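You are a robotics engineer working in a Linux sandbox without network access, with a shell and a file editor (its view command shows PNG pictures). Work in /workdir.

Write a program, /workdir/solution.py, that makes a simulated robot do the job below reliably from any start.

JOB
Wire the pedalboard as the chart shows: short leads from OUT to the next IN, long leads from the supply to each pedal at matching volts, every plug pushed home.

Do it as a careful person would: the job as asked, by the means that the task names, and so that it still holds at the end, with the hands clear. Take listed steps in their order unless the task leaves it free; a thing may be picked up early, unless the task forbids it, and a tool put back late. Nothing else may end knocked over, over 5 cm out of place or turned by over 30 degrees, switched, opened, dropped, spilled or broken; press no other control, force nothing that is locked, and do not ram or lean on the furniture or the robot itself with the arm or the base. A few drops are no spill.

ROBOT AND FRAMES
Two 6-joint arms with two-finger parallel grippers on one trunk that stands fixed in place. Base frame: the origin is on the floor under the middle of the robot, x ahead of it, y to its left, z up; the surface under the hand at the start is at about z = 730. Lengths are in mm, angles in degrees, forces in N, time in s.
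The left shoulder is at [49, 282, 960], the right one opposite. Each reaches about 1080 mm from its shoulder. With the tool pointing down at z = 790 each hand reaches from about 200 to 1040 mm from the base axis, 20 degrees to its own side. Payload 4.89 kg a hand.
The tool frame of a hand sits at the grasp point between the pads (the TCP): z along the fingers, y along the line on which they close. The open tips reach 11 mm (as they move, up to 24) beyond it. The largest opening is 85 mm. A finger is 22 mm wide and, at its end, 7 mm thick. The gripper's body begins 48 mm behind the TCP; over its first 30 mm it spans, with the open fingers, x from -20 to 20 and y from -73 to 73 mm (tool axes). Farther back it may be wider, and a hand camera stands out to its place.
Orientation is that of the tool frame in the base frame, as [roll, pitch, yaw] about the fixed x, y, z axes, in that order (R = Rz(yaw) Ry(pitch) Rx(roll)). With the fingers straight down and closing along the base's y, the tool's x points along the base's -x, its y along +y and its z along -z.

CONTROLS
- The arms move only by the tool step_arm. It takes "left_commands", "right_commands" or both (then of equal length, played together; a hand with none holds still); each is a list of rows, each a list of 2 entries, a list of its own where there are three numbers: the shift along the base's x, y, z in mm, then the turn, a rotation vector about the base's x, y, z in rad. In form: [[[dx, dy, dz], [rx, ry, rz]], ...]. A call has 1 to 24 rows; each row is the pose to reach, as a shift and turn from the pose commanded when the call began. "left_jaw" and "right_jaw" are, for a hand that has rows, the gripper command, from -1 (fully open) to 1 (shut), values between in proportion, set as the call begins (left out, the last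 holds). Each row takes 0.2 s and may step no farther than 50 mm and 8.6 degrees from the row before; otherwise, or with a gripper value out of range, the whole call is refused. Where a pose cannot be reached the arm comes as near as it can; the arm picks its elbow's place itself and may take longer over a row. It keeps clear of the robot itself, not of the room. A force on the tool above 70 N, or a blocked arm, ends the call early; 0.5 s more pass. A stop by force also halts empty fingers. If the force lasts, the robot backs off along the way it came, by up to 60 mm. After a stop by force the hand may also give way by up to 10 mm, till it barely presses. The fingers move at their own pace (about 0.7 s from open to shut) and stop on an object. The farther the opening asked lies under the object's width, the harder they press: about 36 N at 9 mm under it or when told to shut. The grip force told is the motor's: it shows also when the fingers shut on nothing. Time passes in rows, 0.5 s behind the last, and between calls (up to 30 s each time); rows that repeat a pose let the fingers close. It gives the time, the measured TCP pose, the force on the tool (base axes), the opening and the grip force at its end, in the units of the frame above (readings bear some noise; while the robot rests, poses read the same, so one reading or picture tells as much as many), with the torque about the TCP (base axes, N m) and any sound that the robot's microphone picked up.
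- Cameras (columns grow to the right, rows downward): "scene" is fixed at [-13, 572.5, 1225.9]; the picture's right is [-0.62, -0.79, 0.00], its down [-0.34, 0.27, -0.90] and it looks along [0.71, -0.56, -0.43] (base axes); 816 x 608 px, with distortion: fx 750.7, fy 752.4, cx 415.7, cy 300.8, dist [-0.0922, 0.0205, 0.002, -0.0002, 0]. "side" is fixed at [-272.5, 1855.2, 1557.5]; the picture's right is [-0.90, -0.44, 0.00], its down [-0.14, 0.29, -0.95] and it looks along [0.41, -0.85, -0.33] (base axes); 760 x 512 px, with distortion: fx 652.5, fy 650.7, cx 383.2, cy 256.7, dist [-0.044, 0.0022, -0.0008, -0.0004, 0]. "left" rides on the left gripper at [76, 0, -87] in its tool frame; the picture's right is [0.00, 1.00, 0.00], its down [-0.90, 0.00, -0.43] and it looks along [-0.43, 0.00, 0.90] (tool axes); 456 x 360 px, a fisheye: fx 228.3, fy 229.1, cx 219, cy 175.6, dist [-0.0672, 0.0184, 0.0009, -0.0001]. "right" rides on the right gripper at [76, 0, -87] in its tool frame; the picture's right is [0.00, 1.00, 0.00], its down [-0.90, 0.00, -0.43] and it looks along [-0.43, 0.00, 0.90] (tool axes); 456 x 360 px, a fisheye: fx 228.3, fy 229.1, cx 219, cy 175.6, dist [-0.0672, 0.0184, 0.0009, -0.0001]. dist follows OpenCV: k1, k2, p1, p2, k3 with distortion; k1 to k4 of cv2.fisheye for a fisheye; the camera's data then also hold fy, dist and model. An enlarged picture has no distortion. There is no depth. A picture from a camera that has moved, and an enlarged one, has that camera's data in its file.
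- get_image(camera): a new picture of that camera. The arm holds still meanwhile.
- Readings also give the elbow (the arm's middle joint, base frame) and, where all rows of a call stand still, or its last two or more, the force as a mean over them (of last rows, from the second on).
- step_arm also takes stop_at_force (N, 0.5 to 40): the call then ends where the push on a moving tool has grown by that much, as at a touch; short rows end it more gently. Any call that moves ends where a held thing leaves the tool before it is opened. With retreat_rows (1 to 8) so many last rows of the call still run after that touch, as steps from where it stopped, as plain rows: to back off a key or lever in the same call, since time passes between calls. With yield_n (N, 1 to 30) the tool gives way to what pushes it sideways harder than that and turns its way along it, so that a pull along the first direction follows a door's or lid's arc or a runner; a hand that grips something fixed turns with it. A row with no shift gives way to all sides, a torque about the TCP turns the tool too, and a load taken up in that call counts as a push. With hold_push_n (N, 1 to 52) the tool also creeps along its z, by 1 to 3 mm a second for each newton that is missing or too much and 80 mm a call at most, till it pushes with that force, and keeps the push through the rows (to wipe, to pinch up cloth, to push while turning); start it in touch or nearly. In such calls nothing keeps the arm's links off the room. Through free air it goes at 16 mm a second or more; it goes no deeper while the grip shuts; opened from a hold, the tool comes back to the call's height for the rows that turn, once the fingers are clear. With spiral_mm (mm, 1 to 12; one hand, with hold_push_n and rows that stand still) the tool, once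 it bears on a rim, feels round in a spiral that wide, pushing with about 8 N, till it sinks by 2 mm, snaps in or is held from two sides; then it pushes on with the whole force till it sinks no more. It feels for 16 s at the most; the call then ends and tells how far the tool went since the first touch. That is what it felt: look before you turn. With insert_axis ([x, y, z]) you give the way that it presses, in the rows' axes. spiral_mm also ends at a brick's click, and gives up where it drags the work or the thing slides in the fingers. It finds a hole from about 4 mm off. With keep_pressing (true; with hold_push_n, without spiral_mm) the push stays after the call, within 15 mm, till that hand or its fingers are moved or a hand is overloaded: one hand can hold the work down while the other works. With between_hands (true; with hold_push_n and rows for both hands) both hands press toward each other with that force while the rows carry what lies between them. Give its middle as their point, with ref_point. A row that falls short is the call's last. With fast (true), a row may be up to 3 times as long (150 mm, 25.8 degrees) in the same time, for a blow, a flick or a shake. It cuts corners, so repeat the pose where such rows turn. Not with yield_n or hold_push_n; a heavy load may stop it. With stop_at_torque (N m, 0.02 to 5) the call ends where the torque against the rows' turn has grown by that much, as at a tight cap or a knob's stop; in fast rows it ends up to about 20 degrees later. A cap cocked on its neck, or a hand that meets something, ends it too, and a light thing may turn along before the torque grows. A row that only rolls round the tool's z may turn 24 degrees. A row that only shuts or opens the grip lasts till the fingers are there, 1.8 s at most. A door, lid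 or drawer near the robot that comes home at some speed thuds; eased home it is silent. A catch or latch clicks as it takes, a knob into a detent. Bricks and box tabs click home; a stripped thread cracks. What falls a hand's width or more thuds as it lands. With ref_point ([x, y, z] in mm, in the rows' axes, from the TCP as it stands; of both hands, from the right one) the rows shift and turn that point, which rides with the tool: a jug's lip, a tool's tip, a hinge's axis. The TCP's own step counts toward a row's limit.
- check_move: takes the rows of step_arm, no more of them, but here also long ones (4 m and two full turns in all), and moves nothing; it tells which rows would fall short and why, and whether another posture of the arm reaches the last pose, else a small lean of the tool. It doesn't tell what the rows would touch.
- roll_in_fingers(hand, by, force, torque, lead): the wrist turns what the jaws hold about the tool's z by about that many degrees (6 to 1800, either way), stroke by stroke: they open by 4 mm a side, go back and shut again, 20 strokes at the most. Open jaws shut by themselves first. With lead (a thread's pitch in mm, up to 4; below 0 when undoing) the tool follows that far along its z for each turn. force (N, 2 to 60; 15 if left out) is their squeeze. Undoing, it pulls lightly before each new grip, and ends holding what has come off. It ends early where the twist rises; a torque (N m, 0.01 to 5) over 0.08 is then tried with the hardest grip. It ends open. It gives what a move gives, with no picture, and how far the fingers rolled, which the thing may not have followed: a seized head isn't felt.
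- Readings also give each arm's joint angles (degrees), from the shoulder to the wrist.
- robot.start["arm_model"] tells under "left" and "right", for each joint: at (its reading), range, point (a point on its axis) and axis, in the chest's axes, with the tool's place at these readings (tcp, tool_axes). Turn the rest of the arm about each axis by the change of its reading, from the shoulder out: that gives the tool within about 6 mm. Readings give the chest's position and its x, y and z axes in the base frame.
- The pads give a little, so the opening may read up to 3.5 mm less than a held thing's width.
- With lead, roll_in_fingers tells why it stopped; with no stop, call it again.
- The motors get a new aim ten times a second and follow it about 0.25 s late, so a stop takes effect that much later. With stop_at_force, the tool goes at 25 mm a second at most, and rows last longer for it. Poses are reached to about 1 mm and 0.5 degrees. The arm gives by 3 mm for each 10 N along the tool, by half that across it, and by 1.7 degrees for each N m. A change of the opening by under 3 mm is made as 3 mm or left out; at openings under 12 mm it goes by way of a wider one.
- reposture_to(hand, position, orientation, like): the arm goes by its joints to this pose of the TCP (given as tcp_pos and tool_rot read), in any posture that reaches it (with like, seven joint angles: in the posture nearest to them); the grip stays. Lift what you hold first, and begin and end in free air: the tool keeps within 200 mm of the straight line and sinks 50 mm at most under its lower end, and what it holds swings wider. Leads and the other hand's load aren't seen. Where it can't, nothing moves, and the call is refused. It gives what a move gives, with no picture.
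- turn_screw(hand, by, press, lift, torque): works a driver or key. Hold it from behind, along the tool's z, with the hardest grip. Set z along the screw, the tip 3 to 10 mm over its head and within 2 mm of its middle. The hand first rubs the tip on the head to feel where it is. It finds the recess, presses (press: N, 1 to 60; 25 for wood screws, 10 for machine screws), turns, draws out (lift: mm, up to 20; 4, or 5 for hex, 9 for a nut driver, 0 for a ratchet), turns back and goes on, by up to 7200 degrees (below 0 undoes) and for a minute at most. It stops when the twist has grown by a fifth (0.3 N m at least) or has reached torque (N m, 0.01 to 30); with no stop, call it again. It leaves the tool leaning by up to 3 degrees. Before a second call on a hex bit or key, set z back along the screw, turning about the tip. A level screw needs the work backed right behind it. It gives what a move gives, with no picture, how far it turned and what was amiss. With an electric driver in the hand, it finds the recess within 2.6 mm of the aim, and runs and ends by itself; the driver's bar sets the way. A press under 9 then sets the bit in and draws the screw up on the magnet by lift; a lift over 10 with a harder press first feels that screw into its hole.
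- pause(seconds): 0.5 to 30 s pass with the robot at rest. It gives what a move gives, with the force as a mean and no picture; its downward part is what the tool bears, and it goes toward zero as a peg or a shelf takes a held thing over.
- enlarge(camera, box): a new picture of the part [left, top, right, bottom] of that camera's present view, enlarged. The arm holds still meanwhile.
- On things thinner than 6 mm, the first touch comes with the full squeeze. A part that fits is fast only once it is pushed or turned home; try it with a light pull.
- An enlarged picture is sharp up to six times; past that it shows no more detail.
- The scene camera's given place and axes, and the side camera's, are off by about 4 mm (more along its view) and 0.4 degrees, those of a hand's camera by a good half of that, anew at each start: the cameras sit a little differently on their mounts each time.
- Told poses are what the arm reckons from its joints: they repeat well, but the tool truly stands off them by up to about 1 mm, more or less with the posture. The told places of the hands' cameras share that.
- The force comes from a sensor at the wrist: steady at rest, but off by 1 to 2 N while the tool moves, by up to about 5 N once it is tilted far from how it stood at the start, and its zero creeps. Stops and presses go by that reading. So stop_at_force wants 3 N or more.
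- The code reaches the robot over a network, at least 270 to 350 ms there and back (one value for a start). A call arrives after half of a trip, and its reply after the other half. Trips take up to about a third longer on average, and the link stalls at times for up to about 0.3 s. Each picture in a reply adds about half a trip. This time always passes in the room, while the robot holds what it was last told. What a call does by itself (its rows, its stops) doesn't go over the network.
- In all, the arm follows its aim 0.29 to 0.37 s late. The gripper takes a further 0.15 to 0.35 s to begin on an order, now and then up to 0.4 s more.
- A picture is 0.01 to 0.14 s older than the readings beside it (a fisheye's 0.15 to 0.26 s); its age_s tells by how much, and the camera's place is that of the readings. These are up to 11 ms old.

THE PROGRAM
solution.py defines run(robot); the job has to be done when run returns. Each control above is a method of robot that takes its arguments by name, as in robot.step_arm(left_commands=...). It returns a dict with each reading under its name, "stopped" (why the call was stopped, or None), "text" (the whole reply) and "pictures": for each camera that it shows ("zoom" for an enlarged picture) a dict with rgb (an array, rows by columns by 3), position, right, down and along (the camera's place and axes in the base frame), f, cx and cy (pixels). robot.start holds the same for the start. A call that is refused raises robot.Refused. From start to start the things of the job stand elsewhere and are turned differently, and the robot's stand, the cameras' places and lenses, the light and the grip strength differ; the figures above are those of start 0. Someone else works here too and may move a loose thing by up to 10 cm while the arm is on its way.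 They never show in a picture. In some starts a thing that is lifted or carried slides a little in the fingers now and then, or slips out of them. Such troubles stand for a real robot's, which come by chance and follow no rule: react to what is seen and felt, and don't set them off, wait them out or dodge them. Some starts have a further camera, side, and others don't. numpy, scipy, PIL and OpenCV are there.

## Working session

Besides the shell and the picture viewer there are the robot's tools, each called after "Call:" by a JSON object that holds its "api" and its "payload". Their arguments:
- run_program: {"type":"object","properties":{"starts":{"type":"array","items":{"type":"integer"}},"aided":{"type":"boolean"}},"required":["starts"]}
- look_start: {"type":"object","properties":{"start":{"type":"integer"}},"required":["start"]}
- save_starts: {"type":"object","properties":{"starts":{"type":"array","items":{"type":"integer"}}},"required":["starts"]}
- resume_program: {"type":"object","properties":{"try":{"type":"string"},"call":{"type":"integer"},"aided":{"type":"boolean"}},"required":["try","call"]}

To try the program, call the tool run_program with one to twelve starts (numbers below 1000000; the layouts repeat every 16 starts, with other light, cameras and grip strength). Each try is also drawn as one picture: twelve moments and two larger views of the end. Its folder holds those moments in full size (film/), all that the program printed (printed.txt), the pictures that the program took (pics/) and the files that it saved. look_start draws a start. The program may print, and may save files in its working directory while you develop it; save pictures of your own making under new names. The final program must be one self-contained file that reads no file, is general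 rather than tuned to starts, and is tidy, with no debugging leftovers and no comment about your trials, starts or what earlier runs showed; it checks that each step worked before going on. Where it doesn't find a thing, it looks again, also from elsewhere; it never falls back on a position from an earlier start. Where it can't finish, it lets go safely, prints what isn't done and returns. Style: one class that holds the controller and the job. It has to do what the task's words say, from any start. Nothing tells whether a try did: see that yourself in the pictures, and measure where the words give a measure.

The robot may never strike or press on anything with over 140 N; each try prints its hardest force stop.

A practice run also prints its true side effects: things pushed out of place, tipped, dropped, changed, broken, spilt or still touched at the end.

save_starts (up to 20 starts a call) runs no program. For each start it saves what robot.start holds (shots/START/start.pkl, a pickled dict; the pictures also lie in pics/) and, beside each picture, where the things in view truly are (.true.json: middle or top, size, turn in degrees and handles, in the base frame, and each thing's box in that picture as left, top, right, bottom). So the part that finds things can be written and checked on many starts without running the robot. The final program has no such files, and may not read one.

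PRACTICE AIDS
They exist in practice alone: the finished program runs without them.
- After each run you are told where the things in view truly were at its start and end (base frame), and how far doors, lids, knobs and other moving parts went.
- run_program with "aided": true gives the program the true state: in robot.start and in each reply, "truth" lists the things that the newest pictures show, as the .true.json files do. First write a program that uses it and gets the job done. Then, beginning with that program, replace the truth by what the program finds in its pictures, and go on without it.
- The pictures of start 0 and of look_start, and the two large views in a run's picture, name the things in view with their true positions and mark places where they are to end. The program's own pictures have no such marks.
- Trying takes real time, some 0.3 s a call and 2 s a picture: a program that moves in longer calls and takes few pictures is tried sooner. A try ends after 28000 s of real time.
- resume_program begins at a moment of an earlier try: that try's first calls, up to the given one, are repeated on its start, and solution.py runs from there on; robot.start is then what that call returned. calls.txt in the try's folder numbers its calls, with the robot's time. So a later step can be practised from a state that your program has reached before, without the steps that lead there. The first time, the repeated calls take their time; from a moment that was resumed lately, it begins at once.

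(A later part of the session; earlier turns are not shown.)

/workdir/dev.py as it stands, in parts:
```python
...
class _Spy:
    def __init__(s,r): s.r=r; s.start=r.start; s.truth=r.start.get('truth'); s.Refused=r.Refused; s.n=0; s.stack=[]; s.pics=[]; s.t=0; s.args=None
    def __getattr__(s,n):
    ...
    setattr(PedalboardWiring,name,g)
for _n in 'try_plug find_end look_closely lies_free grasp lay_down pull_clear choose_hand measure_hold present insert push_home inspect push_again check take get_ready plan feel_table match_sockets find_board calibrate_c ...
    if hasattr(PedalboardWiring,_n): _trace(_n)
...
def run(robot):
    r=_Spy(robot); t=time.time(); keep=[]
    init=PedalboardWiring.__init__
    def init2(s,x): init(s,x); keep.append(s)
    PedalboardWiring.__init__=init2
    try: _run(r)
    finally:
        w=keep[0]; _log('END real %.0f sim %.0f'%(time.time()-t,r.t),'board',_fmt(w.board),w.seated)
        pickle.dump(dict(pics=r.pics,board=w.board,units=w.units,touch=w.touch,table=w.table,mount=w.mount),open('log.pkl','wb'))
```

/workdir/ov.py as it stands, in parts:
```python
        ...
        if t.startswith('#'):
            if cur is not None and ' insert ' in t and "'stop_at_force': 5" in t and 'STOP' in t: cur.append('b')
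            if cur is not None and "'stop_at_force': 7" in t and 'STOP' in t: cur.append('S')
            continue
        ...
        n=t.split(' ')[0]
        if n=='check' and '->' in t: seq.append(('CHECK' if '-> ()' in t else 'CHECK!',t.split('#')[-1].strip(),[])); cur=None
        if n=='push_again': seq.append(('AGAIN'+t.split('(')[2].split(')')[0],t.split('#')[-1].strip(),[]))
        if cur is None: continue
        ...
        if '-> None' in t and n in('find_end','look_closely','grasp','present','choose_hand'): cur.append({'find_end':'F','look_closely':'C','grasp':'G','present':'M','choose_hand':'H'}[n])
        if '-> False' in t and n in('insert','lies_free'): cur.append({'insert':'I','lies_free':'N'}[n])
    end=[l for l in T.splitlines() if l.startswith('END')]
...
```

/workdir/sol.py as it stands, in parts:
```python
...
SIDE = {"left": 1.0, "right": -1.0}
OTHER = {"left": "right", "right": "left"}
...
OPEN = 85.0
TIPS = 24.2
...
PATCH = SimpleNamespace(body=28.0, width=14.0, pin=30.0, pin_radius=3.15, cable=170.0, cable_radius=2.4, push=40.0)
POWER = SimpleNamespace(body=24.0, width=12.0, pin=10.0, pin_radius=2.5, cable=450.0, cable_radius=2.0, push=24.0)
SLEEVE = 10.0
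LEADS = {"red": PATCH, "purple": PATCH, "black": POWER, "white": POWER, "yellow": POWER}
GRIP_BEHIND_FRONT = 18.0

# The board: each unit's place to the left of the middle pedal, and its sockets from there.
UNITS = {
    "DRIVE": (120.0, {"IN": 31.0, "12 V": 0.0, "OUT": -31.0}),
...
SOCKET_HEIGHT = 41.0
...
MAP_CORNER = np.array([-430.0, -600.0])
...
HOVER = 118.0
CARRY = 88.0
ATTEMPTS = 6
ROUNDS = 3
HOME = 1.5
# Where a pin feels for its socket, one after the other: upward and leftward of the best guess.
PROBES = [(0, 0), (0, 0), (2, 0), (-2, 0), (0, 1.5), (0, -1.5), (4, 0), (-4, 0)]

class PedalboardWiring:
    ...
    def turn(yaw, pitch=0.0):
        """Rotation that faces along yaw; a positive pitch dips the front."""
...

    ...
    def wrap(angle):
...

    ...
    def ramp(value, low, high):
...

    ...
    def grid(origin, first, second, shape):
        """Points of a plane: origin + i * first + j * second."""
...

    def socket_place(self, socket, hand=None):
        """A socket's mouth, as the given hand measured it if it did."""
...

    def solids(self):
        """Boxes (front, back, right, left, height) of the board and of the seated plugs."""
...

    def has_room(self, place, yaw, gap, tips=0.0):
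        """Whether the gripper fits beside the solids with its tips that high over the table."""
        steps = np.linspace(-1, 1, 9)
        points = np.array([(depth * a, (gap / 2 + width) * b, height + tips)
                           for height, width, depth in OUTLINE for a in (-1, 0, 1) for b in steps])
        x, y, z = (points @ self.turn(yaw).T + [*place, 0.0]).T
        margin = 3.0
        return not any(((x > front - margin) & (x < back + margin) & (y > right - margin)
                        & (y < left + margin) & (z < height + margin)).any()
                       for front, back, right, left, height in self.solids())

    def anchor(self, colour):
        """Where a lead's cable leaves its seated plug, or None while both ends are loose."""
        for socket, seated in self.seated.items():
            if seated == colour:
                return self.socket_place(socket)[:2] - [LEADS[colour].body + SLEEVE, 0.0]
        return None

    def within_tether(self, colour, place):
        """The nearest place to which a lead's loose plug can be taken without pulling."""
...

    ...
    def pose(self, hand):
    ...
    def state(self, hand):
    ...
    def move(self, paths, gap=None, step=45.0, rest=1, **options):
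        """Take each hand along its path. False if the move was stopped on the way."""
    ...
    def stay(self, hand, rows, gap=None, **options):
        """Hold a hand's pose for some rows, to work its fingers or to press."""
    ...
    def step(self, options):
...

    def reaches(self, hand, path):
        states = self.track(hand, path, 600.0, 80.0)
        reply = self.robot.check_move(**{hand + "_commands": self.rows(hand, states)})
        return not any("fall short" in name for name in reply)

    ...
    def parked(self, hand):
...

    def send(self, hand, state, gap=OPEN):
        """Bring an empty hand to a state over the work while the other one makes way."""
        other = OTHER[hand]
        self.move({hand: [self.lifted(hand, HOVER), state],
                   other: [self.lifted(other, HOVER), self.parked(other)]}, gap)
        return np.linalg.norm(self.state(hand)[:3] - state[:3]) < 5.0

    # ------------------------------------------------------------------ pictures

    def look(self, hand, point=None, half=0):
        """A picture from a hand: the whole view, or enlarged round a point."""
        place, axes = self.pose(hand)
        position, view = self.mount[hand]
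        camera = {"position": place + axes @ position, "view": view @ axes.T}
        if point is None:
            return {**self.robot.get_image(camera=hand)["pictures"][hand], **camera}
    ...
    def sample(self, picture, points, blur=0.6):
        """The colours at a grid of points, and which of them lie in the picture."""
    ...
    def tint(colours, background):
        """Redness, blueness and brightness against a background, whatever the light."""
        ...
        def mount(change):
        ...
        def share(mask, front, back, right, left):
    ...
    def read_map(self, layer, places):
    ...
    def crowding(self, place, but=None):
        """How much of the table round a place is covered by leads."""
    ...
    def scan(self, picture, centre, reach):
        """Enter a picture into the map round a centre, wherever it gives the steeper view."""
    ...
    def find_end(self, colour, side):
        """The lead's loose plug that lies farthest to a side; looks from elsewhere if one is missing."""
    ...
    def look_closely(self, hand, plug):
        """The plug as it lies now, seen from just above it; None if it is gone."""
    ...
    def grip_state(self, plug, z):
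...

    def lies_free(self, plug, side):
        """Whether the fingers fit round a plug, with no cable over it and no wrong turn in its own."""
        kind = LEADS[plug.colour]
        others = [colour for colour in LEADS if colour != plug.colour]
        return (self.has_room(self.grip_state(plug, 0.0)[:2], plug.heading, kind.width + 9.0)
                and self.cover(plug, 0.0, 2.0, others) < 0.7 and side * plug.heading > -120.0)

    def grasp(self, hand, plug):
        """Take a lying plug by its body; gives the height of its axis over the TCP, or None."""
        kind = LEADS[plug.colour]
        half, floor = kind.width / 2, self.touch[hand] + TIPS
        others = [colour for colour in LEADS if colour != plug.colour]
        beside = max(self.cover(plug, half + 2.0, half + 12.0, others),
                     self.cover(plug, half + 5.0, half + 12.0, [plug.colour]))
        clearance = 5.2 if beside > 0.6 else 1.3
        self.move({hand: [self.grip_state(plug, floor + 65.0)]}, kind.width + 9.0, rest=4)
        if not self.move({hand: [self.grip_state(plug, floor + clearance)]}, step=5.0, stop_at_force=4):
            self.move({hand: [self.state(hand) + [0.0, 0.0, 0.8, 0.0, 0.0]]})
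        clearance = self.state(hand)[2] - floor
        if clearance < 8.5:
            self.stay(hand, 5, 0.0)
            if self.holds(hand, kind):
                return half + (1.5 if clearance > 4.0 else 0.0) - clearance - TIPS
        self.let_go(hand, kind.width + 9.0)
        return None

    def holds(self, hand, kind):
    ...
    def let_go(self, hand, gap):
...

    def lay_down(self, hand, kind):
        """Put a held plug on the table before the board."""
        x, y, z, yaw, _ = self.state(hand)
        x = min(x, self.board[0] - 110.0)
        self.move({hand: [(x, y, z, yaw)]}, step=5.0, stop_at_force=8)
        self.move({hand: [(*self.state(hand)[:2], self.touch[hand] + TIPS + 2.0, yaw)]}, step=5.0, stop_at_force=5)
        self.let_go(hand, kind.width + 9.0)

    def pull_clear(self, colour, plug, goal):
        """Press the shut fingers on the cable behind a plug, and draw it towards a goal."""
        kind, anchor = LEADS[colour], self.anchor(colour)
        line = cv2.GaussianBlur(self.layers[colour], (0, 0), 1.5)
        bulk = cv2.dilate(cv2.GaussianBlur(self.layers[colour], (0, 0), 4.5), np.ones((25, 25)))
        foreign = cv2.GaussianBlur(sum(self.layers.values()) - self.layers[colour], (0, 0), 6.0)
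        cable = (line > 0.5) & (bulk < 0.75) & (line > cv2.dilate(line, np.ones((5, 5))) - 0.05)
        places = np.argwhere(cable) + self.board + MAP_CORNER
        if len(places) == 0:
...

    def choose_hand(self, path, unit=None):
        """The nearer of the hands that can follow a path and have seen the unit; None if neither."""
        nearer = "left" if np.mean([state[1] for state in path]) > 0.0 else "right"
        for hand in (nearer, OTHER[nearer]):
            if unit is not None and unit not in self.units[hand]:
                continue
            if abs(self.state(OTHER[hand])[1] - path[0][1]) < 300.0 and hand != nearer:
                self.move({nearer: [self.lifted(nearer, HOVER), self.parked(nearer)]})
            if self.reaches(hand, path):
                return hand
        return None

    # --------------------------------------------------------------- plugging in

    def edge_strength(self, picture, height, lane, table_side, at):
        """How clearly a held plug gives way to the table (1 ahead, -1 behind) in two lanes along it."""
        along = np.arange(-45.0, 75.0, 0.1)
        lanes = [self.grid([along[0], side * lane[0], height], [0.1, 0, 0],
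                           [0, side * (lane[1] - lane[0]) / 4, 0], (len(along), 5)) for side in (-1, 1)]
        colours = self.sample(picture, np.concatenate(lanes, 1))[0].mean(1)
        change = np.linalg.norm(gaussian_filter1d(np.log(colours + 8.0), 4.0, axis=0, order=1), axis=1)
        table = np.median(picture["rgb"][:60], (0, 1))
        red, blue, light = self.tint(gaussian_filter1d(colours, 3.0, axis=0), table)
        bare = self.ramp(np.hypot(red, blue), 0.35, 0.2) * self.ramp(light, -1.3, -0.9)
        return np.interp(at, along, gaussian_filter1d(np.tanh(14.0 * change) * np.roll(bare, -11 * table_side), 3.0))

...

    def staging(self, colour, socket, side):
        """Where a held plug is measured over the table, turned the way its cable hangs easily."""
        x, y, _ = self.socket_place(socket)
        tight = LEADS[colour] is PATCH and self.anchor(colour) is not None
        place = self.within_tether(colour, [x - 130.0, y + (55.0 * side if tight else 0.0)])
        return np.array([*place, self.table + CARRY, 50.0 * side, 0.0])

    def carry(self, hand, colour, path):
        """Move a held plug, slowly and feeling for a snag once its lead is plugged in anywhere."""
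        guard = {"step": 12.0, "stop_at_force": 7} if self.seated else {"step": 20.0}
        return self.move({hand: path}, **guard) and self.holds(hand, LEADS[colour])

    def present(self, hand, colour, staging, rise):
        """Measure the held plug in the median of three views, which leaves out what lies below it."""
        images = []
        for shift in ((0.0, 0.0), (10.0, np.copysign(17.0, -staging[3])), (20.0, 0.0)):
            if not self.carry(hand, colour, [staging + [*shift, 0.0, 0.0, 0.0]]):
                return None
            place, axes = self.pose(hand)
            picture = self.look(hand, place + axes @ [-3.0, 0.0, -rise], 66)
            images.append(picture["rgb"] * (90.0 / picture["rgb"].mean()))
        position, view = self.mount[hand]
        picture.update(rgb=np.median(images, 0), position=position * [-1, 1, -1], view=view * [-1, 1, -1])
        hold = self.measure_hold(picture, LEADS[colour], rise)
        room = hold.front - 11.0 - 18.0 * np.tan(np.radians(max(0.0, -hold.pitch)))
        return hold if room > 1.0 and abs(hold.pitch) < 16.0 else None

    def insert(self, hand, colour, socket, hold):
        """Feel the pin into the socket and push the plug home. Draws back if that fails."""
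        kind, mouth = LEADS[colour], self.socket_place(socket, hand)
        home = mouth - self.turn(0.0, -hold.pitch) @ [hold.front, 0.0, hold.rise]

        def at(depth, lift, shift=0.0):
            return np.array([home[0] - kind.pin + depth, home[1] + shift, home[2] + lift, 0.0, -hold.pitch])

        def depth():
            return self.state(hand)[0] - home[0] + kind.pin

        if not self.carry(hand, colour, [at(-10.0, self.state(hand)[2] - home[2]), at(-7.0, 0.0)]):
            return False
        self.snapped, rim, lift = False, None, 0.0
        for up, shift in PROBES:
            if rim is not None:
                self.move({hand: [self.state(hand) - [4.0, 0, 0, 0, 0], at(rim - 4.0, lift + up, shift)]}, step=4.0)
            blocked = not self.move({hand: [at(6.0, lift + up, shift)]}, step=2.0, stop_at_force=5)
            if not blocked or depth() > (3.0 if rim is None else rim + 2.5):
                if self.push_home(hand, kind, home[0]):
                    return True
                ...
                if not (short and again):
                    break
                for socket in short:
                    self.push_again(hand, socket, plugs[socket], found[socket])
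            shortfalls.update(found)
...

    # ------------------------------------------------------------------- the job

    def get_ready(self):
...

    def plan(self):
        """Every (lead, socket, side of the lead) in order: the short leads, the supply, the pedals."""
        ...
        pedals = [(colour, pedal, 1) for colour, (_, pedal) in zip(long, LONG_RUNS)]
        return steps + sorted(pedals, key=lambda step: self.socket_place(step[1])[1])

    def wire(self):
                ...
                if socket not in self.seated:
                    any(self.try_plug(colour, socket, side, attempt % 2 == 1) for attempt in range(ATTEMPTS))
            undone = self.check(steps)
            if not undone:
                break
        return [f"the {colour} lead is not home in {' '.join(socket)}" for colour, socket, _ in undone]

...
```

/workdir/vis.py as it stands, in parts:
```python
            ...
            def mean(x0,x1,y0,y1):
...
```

```bash
cd /workdir && python3 - <<'EOF'
s=open('sol.py').read()
def rep(a,b,new):
    global s
    i=s.index(a); j=s.index(b,i); s=s[:i]+new+s[j:]
def sub(a,b):
    global s
    assert a in s,a
    s=s.replace(a,b)
rep('    def has_room','    def anchor','''    def hanging(self, but):
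        """Boxes round the cables that hang from the seated plugs, but for one lead's."""
        face, spans = self.board[0], {}
        for socket, colour in self.seated.items():
            if colour != but:
                spans.setdefault(colour if LEADS[colour] is PATCH else socket, []).append(self.socket_place(socket)[1])
        return [(face - (105.0 if len(span) > 1 else 75.0), face, min(span) - 6.0, max(span) + 6.0, SOCKET_HEIGHT)
                for span in spans.values()]

    def has_room(self, colour, place, yaw, gap, tips=0.0):
        """Whether the gripper fits at a lead, with its tips that high over the table."""
        steps = np.linspace(-1, 1, 9)
        points = np.array([(depth * a, (gap / 2 + width) * b, height + tips)
                           for height, width, depth in OUTLINE for a in (-1, 0, 1) for b in steps])
        x, y, z = (points @ self.turn(yaw).T + [*place, 0.0]).T
        margin = 2.5
        return not any(((x > front - margin) & (x < back + margin) & (y > right - margin)
                        & (y < left + margin) & (z < height + margin)).any()
                       for front, back, right, left, height in self.solids() + self.hanging(colour))

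''')
rep('    def send','    # ------------------------------------------------------------------ pictures','''    def make_way(self, hand):
        """Take the other hand aside."""
        other = OTHER[hand]
        if np.linalg.norm(self.state(other)[:3] - self.parked(other)) > 10.0:
            self.move({other: [self.lifted(other, HOVER), self.parked(other)]})

    def send(self, hand, state, gap=OPEN):
        """Bring an empty hand to a state over the work; whether it got there."""
        self.make_way(hand)
        self.move({hand: [self.lifted(hand, HOVER), state]}, gap)
        return np.linalg.norm(self.state(hand)[:3] - state[:3]) < 5.0

''')
sub('''    def reaches(self, hand, path):
''','''    def reaches(self, hand, path):
        self.make_way(hand)
''')
rep('    def choose_hand','    # --------------------------------------------------------------- plugging in','''    def choose_hand(self, path, unit=None):
        """The nearer of the hands that can follow a path and have seen the unit; None if neither."""
        nearer = "left" if np.mean([state[1] for state in path]) > 0.0 else "right"
        return next((hand for hand in (nearer, OTHER[nearer])
                     if (unit is None or unit in self.units[hand]) and self.reaches(hand, path)), None)

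''')
sub('self.has_room(self.grip_state(plug, 0.0)[:2], plug.heading, kind.width + 9.0)','self.has_room(plug.colour, self.grip_state(plug, 0.0)[:2], plug.heading, kind.width + 9.0)')
rep('    def pull_clear','    def choose_hand','''    def pinch_spot(self, colour, wanted):
        """Where the fingers fit round a lead's cable near a wanted place, and its direction; or None."""
        line = cv2.GaussianBlur(self.layers[colour], (0, 0), 1.5)
        bulk = cv2.dilate(cv2.GaussianBlur(self.layers[colour], (0, 0), 4.5), np.ones((25, 25)))
        cable = (line > 0.45) & (bulk < 0.72) & (line > cv2.dilate(line, np.ones((5, 5))) - 0.05)
        dx, dy = np.gradient(line)
        sin, cos = (cv2.GaussianBlur(part, (0, 0), 5.0)[cable] for part in (-2 * dx * dy, dy * dy - dx * dx))
        foreign = cv2.GaussianBlur(sum(self.layers.values()) - self.layers[colour], (0, 0), 1.5)
        space = cv2.distanceTransform((foreign < 0.45).astype(np.uint8), cv2.DIST_L2, 3)[cable]
        places = np.argwhere(cable) + self.board + MAP_CORNER
        headings = np.degrees(np.arctan2(sin, cos)) / 2
        cost = np.linalg.norm(places - wanted, axis=1) + 12.0 * np.maximum(0.0, 18.0 - space)
        return next(((places[i], headings[i]) for i in np.argsort(cost)
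                     if np.hypot(sin[i], cos[i]) > 0.003 and self.has_room(colour, places[i], headings[i], PINCH)), None)

    def pinch(self, hand, colour, place, yaw):
        """Look at a spot of a cable from close by and take hold of it; whether it is in the fingers."""
        if not self.send(hand, np.array([*place, self.table + HOVER, yaw])):
            return False
        self.quality.fill(0.0)
        self.scan(self.look(hand, np.array([*place, self.table]), 70), place, 130)
        spot = self.pinch_spot(colour, place)
        if spot is None or np.linalg.norm(spot[0] - place) > 45.0:
            return False
        place, yaw, floor = spot[0], yaw + self.wrap(2.0 * (spot[1] - yaw)) / 2.0, self.touch[hand] + TIPS
        self.move({hand: [(*place, floor + 65.0, yaw)]}, PINCH, rest=4)
        if not self.move({hand: [(*place, floor + 0.7, yaw)]}, step=5.0, stop_at_force=4):
            self.move({hand: [self.state(hand) + [0.0, 0.0, 0.6, 0.0, 0.0]]})
        self.stay(hand, 6, 0.0)
        if 0.8 < self.gap(hand) < 7.0:
            return True
        self.let_go(hand, PINCH)
        return False

    def pull_clear(self, colour, plug, side, goal, behind):
        """Take a lead by its cable some way behind a plug, and draw the plug into the open."""
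        cells = np.argwhere(cv2.GaussianBlur(self.layers[colour], (0, 0), 1.5) > 0.5) + self.board + MAP_CORNER
        if len(cells) == 0:
            return
        end = cells[np.argmax(side * cells[:, 1] + cells[:, 0])] if plug is None else plug.place
        back = np.zeros(2) if plug is None else -self.turn(plug.heading)[:2, 0]
        spot = self.pinch_spot(colour, end + back * (LEADS[colour].body / 2 + SLEEVE + behind))
        if spot is None:
            return
        place, heading = spot
        rests = [self.within_tether(colour, end + length * self.turn(way)[:2, 0])
                 for length in (50.0, 90.0, 130.0) for way in range(90, 271, 30)]
        rest = min(rests, key=lambda rest: 500.0 * self.crowding(rest, colour) + 0.4 * np.linalg.norm(rest - goal)
                   + 3.0 * max(0.0, abs(self.board[0] - 175.0 - rest[0]) - 50.0))
        lever, swing = np.linalg.norm(end - place), 0.0
        if plug is not None and lever < 75.0:
            swing = side * np.clip(170.0 - (side * plug.heading + 90.0) % 360.0, -80.0, 80.0)
            target = rest + self.turn(swing)[:2, :2] @ (place - end)
        else:
            target = place + (rest - end) * (1.0 + 0.8 * lever / (np.linalg.norm(rest - end) + 1.0))
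        target = self.within_tether(colour, [np.clip(target[0], self.board[0] - 260.0, self.board[0] - 70.0), target[1]])
        yaw = self.wrap(2.0 * heading + swing) / 2.0 - swing / 2.0
        hand = self.choose_hand([(*place, self.table + TIPS, yaw), (*target, self.table + TIPS, yaw + swing)])
        if hand is None or not self.pinch(hand, colour, place, yaw):
            return
        start, floor = self.state(hand), self.touch[hand] + TIPS
        slid = self.within_tether(colour, start[:2] + 45.0 * back)
        path = [(*start[:2], floor + 7.0, start[3])]
        if plug is not None and self.covered(plug) and self.has_room(colour, slid, start[3], PINCH):
            path.append((*slid, floor + 7.0, start[3]))
        path += [(*path[-1][:2], floor + 30.0, start[3]), (*target, floor + 30.0, start[3] + swing)]
        self.move({hand: path}, step=5.0, stop_at_force=8)
        self.put_down(hand, PINCH)

''')
rep('    def lies_free','    def grasp','''    def covered(self, plug):
        """Whether another lead runs over a plug."""
        kind, (forward, left) = LEADS[plug.colour], self.turn(plug.heading)[:2, :2].T
        back = kind.body / 2 + 5.0
        top = self.grid(plug.place - back * forward - 2.0 * left, forward, left, (int(kind.body) + 4, 5))
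        others = sum(self.read_map(layer, top) for colour, layer in self.layers.items() if colour != plug.colour)
        return gaussian_filter1d(others.mean(1), 1.0).max() > 0.55

    def lies_free(self, plug, side):
        """Whether the fingers fit round a plug, with no cable over it and no wrong turn in its own."""
        grip, gap = self.grip_state(plug, 0.0)[:2], LEADS[plug.colour].width + 9.0
        return (self.has_room(plug.colour, grip, plug.heading, gap) and not self.covered(plug)
                and side * plug.heading > -110.0)

''')
rep('    def lay_down','    def pinch_spot','''    def put_down(self, hand, gap):
        """Lower what a hand holds on to the table, and leave it there."""
        x, y, _, yaw, _ = self.state(hand)
        self.move({hand: [(x, y, self.touch[hand] + TIPS + 3.0, yaw)]}, step=5.0, stop_at_force=5)
        self.let_go(hand, gap)

    def lay_down(self, hand, kind):
        """Put a held plug on the table, clear of the board."""
        x, y, z, yaw, _ = self.state(hand)
        self.move({hand: [(min(x, self.board[0] - 140.0), y, z, yaw)]}, step=5.0, stop_at_force=8)
        self.put_down(hand, kind.width + 9.0)

''')
sub('HOME = 1.5\n','HOME = 1.5\nPINCH = 16.0\n')
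rep('    def edge_strength','    def staging','''    def edge_strength(self, picture, height, lane, table_side):
        """Along a held plug, how clearly two lanes on it give way to the table (1 ahead, -1 behind)."""
        lanes = [self.grid([ALONG[0], side * lane[0], height], [ALONG[1] - ALONG[0], 0, 0],
                           [0, side * (lane[1] - lane[0]) / 4, 0], (len(ALONG), 5)) for side in (-1, 1)]
        colours = self.sample(picture, np.concatenate(lanes, 1))[0].mean(1)
        change = np.linalg.norm(gaussian_filter1d(np.log(colours + 8.0), 4.0, axis=0, order=1), axis=1)
        table = np.median(picture["rgb"][:60], (0, 1))
        red, blue, light = self.tint(gaussian_filter1d(colours, 3.0, axis=0), table)
        bare = np.roll(self.ramp(np.hypot(red, blue), 0.3, 0.18) * self.ramp(light, -1.3, -0.9), -11 * table_side)
        return gaussian_filter1d(np.tanh(14.0 * change) * (0.35 + 0.65 * bare), 3.0)

    def measure_hold(self, pictures, kind, rise):
        """How a plug sits in the fingers, from pictures in the hand's axes and its rise at the grip.

        Fits the sleeve's end, the body's two ends and the tip to the edges that most pictures share.
        Gives the body's front ahead of and above the TCP, and the plug's pitch.
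        """
        half, eye = kind.width / 2, pictures[0]["position"]
        edges = [(0.6 - kind.body - SLEEVE, -1.2, (kind.cable_radius + 0.05, 2.65), -1, 0.5),
                 (2.3 - kind.body, -half, (4.2, half - 1.2), -1, 0.7),
                 (-0.6, half, (kind.pin_radius + 0.6, half - 1.6), 1, 1.0),
                 (kind.pin + 2.0 * kind.pin_radius - 3.6, 0.0, (0.0, 0.9), 1, 1.0)]
        front, pitch = np.meshgrid(np.arange(4.0, 30.0, 0.1), np.arange(-25.0, 25.1, 0.5))
        cos, sin = np.cos(np.radians(pitch)), np.sin(np.radians(pitch))
        height, score = rise - front * sin, -0.0006 * pitch ** 2
        for along, above, lane, table_side, weight in edges:
            x, z = front + along * cos + above * sin, height - along * sin + above * cos
            seen_at = eye[0] + (x - eye[0]) * (rise + above - eye[2]) / (z - eye[2])
            strengths = [self.edge_strength(picture, rise + above, lane, table_side) for picture in pictures]
            score += weight * np.interp(seen_at, ALONG, np.median(strengths, 0))
        best = np.unravel_index(score.argmax(), score.shape)
        return SimpleNamespace(front=front[best], rise=height[best], pitch=pitch[best], score=score[best])

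''')
sub('GRIP_BEHIND_FRONT = 18.0\n','GRIP_BEHIND_FRONT = 18.0\n# Where a held plug is searched for edges, ahead of the TCP.\nALONG = np.arange(-45.0, 75.0, 0.1)\n')
rep('    def carry','    # ------------------------------------------------------------------- the job','''    def carry(self, hand, colour, path):
        """Move a held plug, slowly and feeling for a snag once anything is plugged in."""
        firm = POWER not in [LEADS[seated] for seated in self.seated.values()]
        guard = {"step": 10.0, "stop_at_force": 12 if firm else 7} if self.seated else {"step": 20.0}
        return all(self.move({hand: [state]}, **guard) and self.holds(hand, LEADS[colour]) for state in path)

    def present(self, hand, colour, staging, rise):
        """Measure the held plug over three spots of the table; None if it sits badly in the fingers."""
        position, view = self.mount[hand]
        camera, pictures = {"position": position * [-1, 1, -1], "view": view * [-1, 1, -1]}, []
        for shift in ((-6.0, 0.0), (6.0, np.copysign(22.0, -staging[3])), (20.0, 0.0)):
            if not self.carry(hand, colour, [staging + [*shift, 0.0, 0.0, 0.0]]):
                return None
            place, axes = self.pose(hand)
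            pictures.append({**self.look(hand, place + axes @ [-3.0, 0.0, -rise], 66), **camera})
        hold = self.measure_hold(pictures, LEADS[colour], rise)
        room = hold.front - 11.0 - 18.0 * np.tan(np.radians(max(0.0, -hold.pitch)))
        return hold if room > 0.5 and abs(hold.pitch) < 20.0 and hold.score > 0.7 else None

    def insert(self, hand, colour, socket, hold):
        """Feel the pin into the socket and push the plug home. Draws back if that fails."""
        kind, mouth = LEADS[colour], self.socket_place(socket, hand)
        home = mouth - self.turn(0.0, -hold.pitch) @ [hold.front, 0.0, hold.rise]

        def at(depth, lift, shift=0.0):
            return np.array([home[0] - kind.pin + depth, home[1] + shift, home[2] + lift, 0.0, -hold.pitch])

        def depth():
            return self.state(hand)[0] - home[0] + kind.pin

        if not self.carry(hand, colour, [at(-10.0, self.state(hand)[2] - home[2]), at(-6.0, 0.0)]):
            return False
        self.snapped, rim, lift = False, None, 0.0
        for up, shift in PROBES:
            if rim is not None:
                self.move({hand: [self.state(hand) - [5.0, 0, 0, 0, 0], at(rim - 4.0, lift + up, shift)]}, step=4.0)
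            blocked = not self.move({hand: [at(9.0, lift + up, shift)]}, step=1.5, stop_at_force=15)
            if not blocked or depth() > (3.0 if rim is None else rim + 3.0):
                if self.push_home(hand, kind):
                    return True
                break
            if rim is None:
                # The camera leaves open where on its line of sight the tip is; the touch tells.
                rim = depth()
                lift = np.clip(-rim, -6.0, 6.0)
        self.move({hand: [self.state(hand) - [depth() + 12.0, 0.0, 0.0, 0.0, 0.0]]}, step=4.0)
        return False

    def push_home(self, hand, kind):
        """Push a held plug along its socket, then ease off; whether it snapped in."""
        for force in (kind.push, kind.push + 10.0):
            self.stay(hand, 14, hold_push_n=force, insert_axis=[1, 0, 0])
            if self.snapped:
                break
        self.stay(hand, 9, hold_push_n=2, insert_axis=[1, 0, 0])
        return self.snapped

    def take(self, colour, socket, side, attempt):
        """Pick up a lead's end, or else lay it better. Gives the hand and the plug's rise, or None."""
        kind, staging = LEADS[colour], self.staging(colour, socket, side)
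        plug = self.find_end(colour, side)
        hand = None
        if plug is not None and self.lies_free(plug, side):
            mouth = self.socket_place(socket)
            hand = self.choose_hand([self.grip_state(plug, self.table + TIPS), staging, mouth + [-15.0, 0.0, 18.0]],
                                    socket[0])
        if hand is not None:
            plug = self.look_closely(hand, plug)
            if plug is None:
                return None
            if self.lies_free(plug, side):
                rise = self.grasp(hand, plug)
                if rise is not None:
                    return hand, rise
                if attempt % 2 == 0:
                    return None
        goal = staging[:2] if kind is PATCH else np.array([self.board[0] - 190.0, staging[1] + 60.0 * side])
        self.pull_clear(colour, plug, side, goal, (18.0, 18.0, 45.0, 80.0)[attempt % 4])
        return None

    def try_plug(self, colour, socket, side, attempt):
        """One attempt at taking a lead's end to a socket."""
        taken = self.take(colour, socket, side, attempt)
        if taken is None:
            return False
        hand, rise = taken
        kind, staging = LEADS[colour], self.staging(colour, socket, side)
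        lifted = self.lifted(hand, CARRY)
        out = self.within_tether(colour, [min(lifted[0], staging[0] + 30.0), lifted[1]])
        if self.carry(hand, colour, [lifted, (*out, *lifted[2:])] if out[0] < lifted[0] - 10.0 else [lifted]):
            for _ in range(2):
                hold = self.present(hand, colour, staging, rise)
                if hold is None:
                    break
                if self.insert(hand, colour, socket, hold):
                    self.let_go(hand, kind.width + 5.0)
                    self.seated[socket] = colour
                    return True
                self.carry(hand, colour, [self.lifted(hand, CARRY)])
        self.lay_down(hand, kind)
        return False

    # ------------------------------------------------------------------ checking

    def inspect(self, hand, socket, kind):
        """How far a socket's plug stands out, by the outline of its sleeve and shoulders; None if none shows."""
        mouth = self.socket_place(socket, hand)
        self.send(hand, np.array([mouth[0] + 42.0, mouth[1], self.table + HOVER]))
        picture = self.look(hand, mouth - [kind.body + 8.0, 0.0, 0.0], 48)
        cell, most = 0.2, kind.pin * 0.7
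        along, across = np.arange(-SLEEVE - 4.0, 6.0, cell), np.arange(-10.0, 10.1, cell)
        half = np.interp(along, [-SLEEVE, 0.1 - SLEEVE, 0.0, 0.6, 2.0],
                         [kind.cable_radius, 2.8, 4.0, kind.width / 2 - 0.8, kind.width / 2])
        pattern = (np.abs(across) < half[:, None]).astype(np.float32)
        corner = mouth + [along[0] - kind.body - most + 0.4, across[0] - 3.0, 0.0]
        shape = np.add(pattern.shape, np.round(np.array([most + 3.0, 6.0]) / cell).astype(int))
        image = np.log(self.sample(picture, self.grid(corner, [cell, 0, 0], [0, cell, 0], shape))[0] + 8.0)
        image -= np.median(image, (0, 1))
        colour = np.median(image[-30:, 52:78], (0, 1))
        likeness = np.clip(image @ colour / (colour @ colour + 0.01), -0.2, 1.0)
        outlines = [gaussian_filter(shade, 1.5) - gaussian_filter(shade, 5.0) for shade in (likeness, pattern)]
        match = cv2.matchTemplate(*outlines, cv2.TM_CCOEFF_NORMED).max(1)
        return most - cell * match.argmax() if match.max() > 0.6 else None

    def push_again(self, hand, socket, colour, shortfall):
        """Take hold of a plug in its socket and push it home; one that is jammed is taken out."""
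        kind, mouth = LEADS[colour], self.socket_place(socket, hand)
        grip = mouth + [-shortfall - GRIP_BEHIND_FRONT, 0.0, TIPS - 3.0]
        self.move({hand: [(*grip[:2], self.table + HOVER), grip + [0.0, 0.0, 25.0]]}, kind.width + 5.0, rest=4)
        self.move({hand: [grip]}, step=3.0, stop_at_force=6)
        self.stay(hand, 5, 0.0)
        held, self.snapped = self.holds(hand, kind), False
        if held and not self.push_home(hand, kind) and shortfall > 2 * HOME:
            self.move({hand: [self.state(hand) - [kind.pin + 8.0, 0.0, 0.0, 0.0, 0.0]]}, step=3.0)
            self.carry(hand, colour, [self.lifted(hand, CARRY)])
            self.lay_down(hand, kind)
            return False
        self.let_go(hand, kind.width + 5.0)
        return held

    def check(self, colour, socket):
        """Look at a socket, and by feel settle what doesn't show as home. Whether its plug is home now."""
        y = self.socket_place(socket)[1]
        hand = max((hand for hand in SIDE if socket[0] in self.units[hand]), key=lambda hand: SIDE[hand] * y)
        shortfall = self.inspect(hand, socket, LEADS[colour])
        if shortfall is None:
            home = socket in self.seated and self.push_again(hand, socket, colour, 0.0)
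        else:
            home = shortfall < HOME or self.push_again(hand, socket, colour, shortfall)
        self.seated.pop(socket, None)
        if home:
            self.seated[socket] = colour
        return home

''')
sub('''any(self.try_plug(colour, socket, side, attempt % 2 == 1) for attempt in range(ATTEMPTS))
            undone = self.check(steps)
''','''any(self.try_plug(colour, socket, side, attempt) for attempt in range(ATTEMPTS))
            undone = [(colour, socket) for colour, socket, _ in sorted(steps, key=self.order_across)
                      if not self.check(colour, socket)]
''')
sub("for colour, socket, _ in undone]","for colour, socket in undone]")
sub("key=lambda step: self.socket_place(step[1])[1])\n","key=self.order_across)\n")
sub('''    def plan(self):''','''    def order_across(self, step):
        return self.socket_place(step[1])[1]

    def plan(self):''')
sub("ATTEMPTS = 6","ATTEMPTS = 8")
open('sol.py','w').write(s)
d=open('dev.py').read()
import re
d=re.sub(r"        if name=='measure_hold': r.pics.append.*\n","        if name=='measure_hold': r.holds.append(dict(n=r.n,rise=a[2],width=a[1].width,out=vars(o)))\n",d)
d=d.replace("s.args=None","s.holds=[]").replace("dict(pics=r.pics,","dict(pics=r.pics,holds=r.holds,").replace("inspect push_again","inspect pinch push_again")
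open('dev.py','w').write(d)
o=open('ov.py').read()
o=o.replace('''"'stop_at_force': 5" in t and 'STOP' in t: cur.append('b')''','''"'stop_at_force': 15" in t and 'STOP' in t: cur.append('b')''')
o=o.replace('''"'stop_at_force': 7" in t and''','''re.search("'stop_at_force': (7|8|12)",t) and''')
o=o.replace("""if n=='check' and '->' in t: seq.append(('CHECK' if '-> ()' in t else 'CHECK!',t.split('#')[-1].strip(),[])); cur=None""","""if n=='inspect': cur=None
        if n=='check' and '-> False' in t: seq.append(('MISSING'+t.split('(')[2].split(')')[0]+'@'+t.split('#')[-1].strip(),'',[]))""")
o=o.replace("seq.append(('AGAIN'+t.split('(')[2].split(')')[0],t.split('#')[-1].strip(),[]))","seq.append(('AGAIN'+t.split('(')[2].split(')')[0]+t.split(',')[-1].split(')')[0].rjust(5)+'@'+t.split('#')[-1].strip(),'',[]))")
o=o.replace("n in('insert','lies_free'): cur.append({'insert':'I','lies_free':'N'}[n])","n in('insert','lies_free','pinch'): cur.append({'insert':'I','lies_free':'N','pinch':'x'}[n])")
open('ov.py','w').write(o)
EOF
python3 -m pyflakes sol.py 2>/dev/null; python3 -c "import sol"; grep -n "def cover" -A9 sol.py | head -12; cat sol.py dev.py > solution.py
```

```text
573:    def cover(self, plug, inner, outer, colours):
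574-        """The most that some leads cover of any cut through the strips at the grip, on either side."""
575-        forward, left = self.turn(plug.heading)[:2, :2].T
576-        origin = self.grip_state(plug, 0.0)[:2] - 12.0 * forward
577-        strips = [self.grid(origin + side * inner * left, forward, side * left, (25, int(outer - inner) + 1))
578-                  for side in (-1, 1)]
579-        covered = sum(self.read_map(self.layers[colour], np.array(strips)) for colour in colours)
580-        return gaussian_filter(covered, (0.0, 1.0, 1.0)).max()
581-
582:    def covered(self, plug):
583-        """Whether another lead runs over a plug."""
584-        kind, (forward, left) = LEADS[plug.colour], self.turn(plug.heading)[:2, :2].T
```

```bash
cd /workdir; wc -l sol.py dev.py solution.py; ls runs | tail -5
```

```text
   973 sol.py
    72 dev.py
  1045 solution.py
  2090 total
013_start16
014_start32
014_start33
014_start34
014_start35
```

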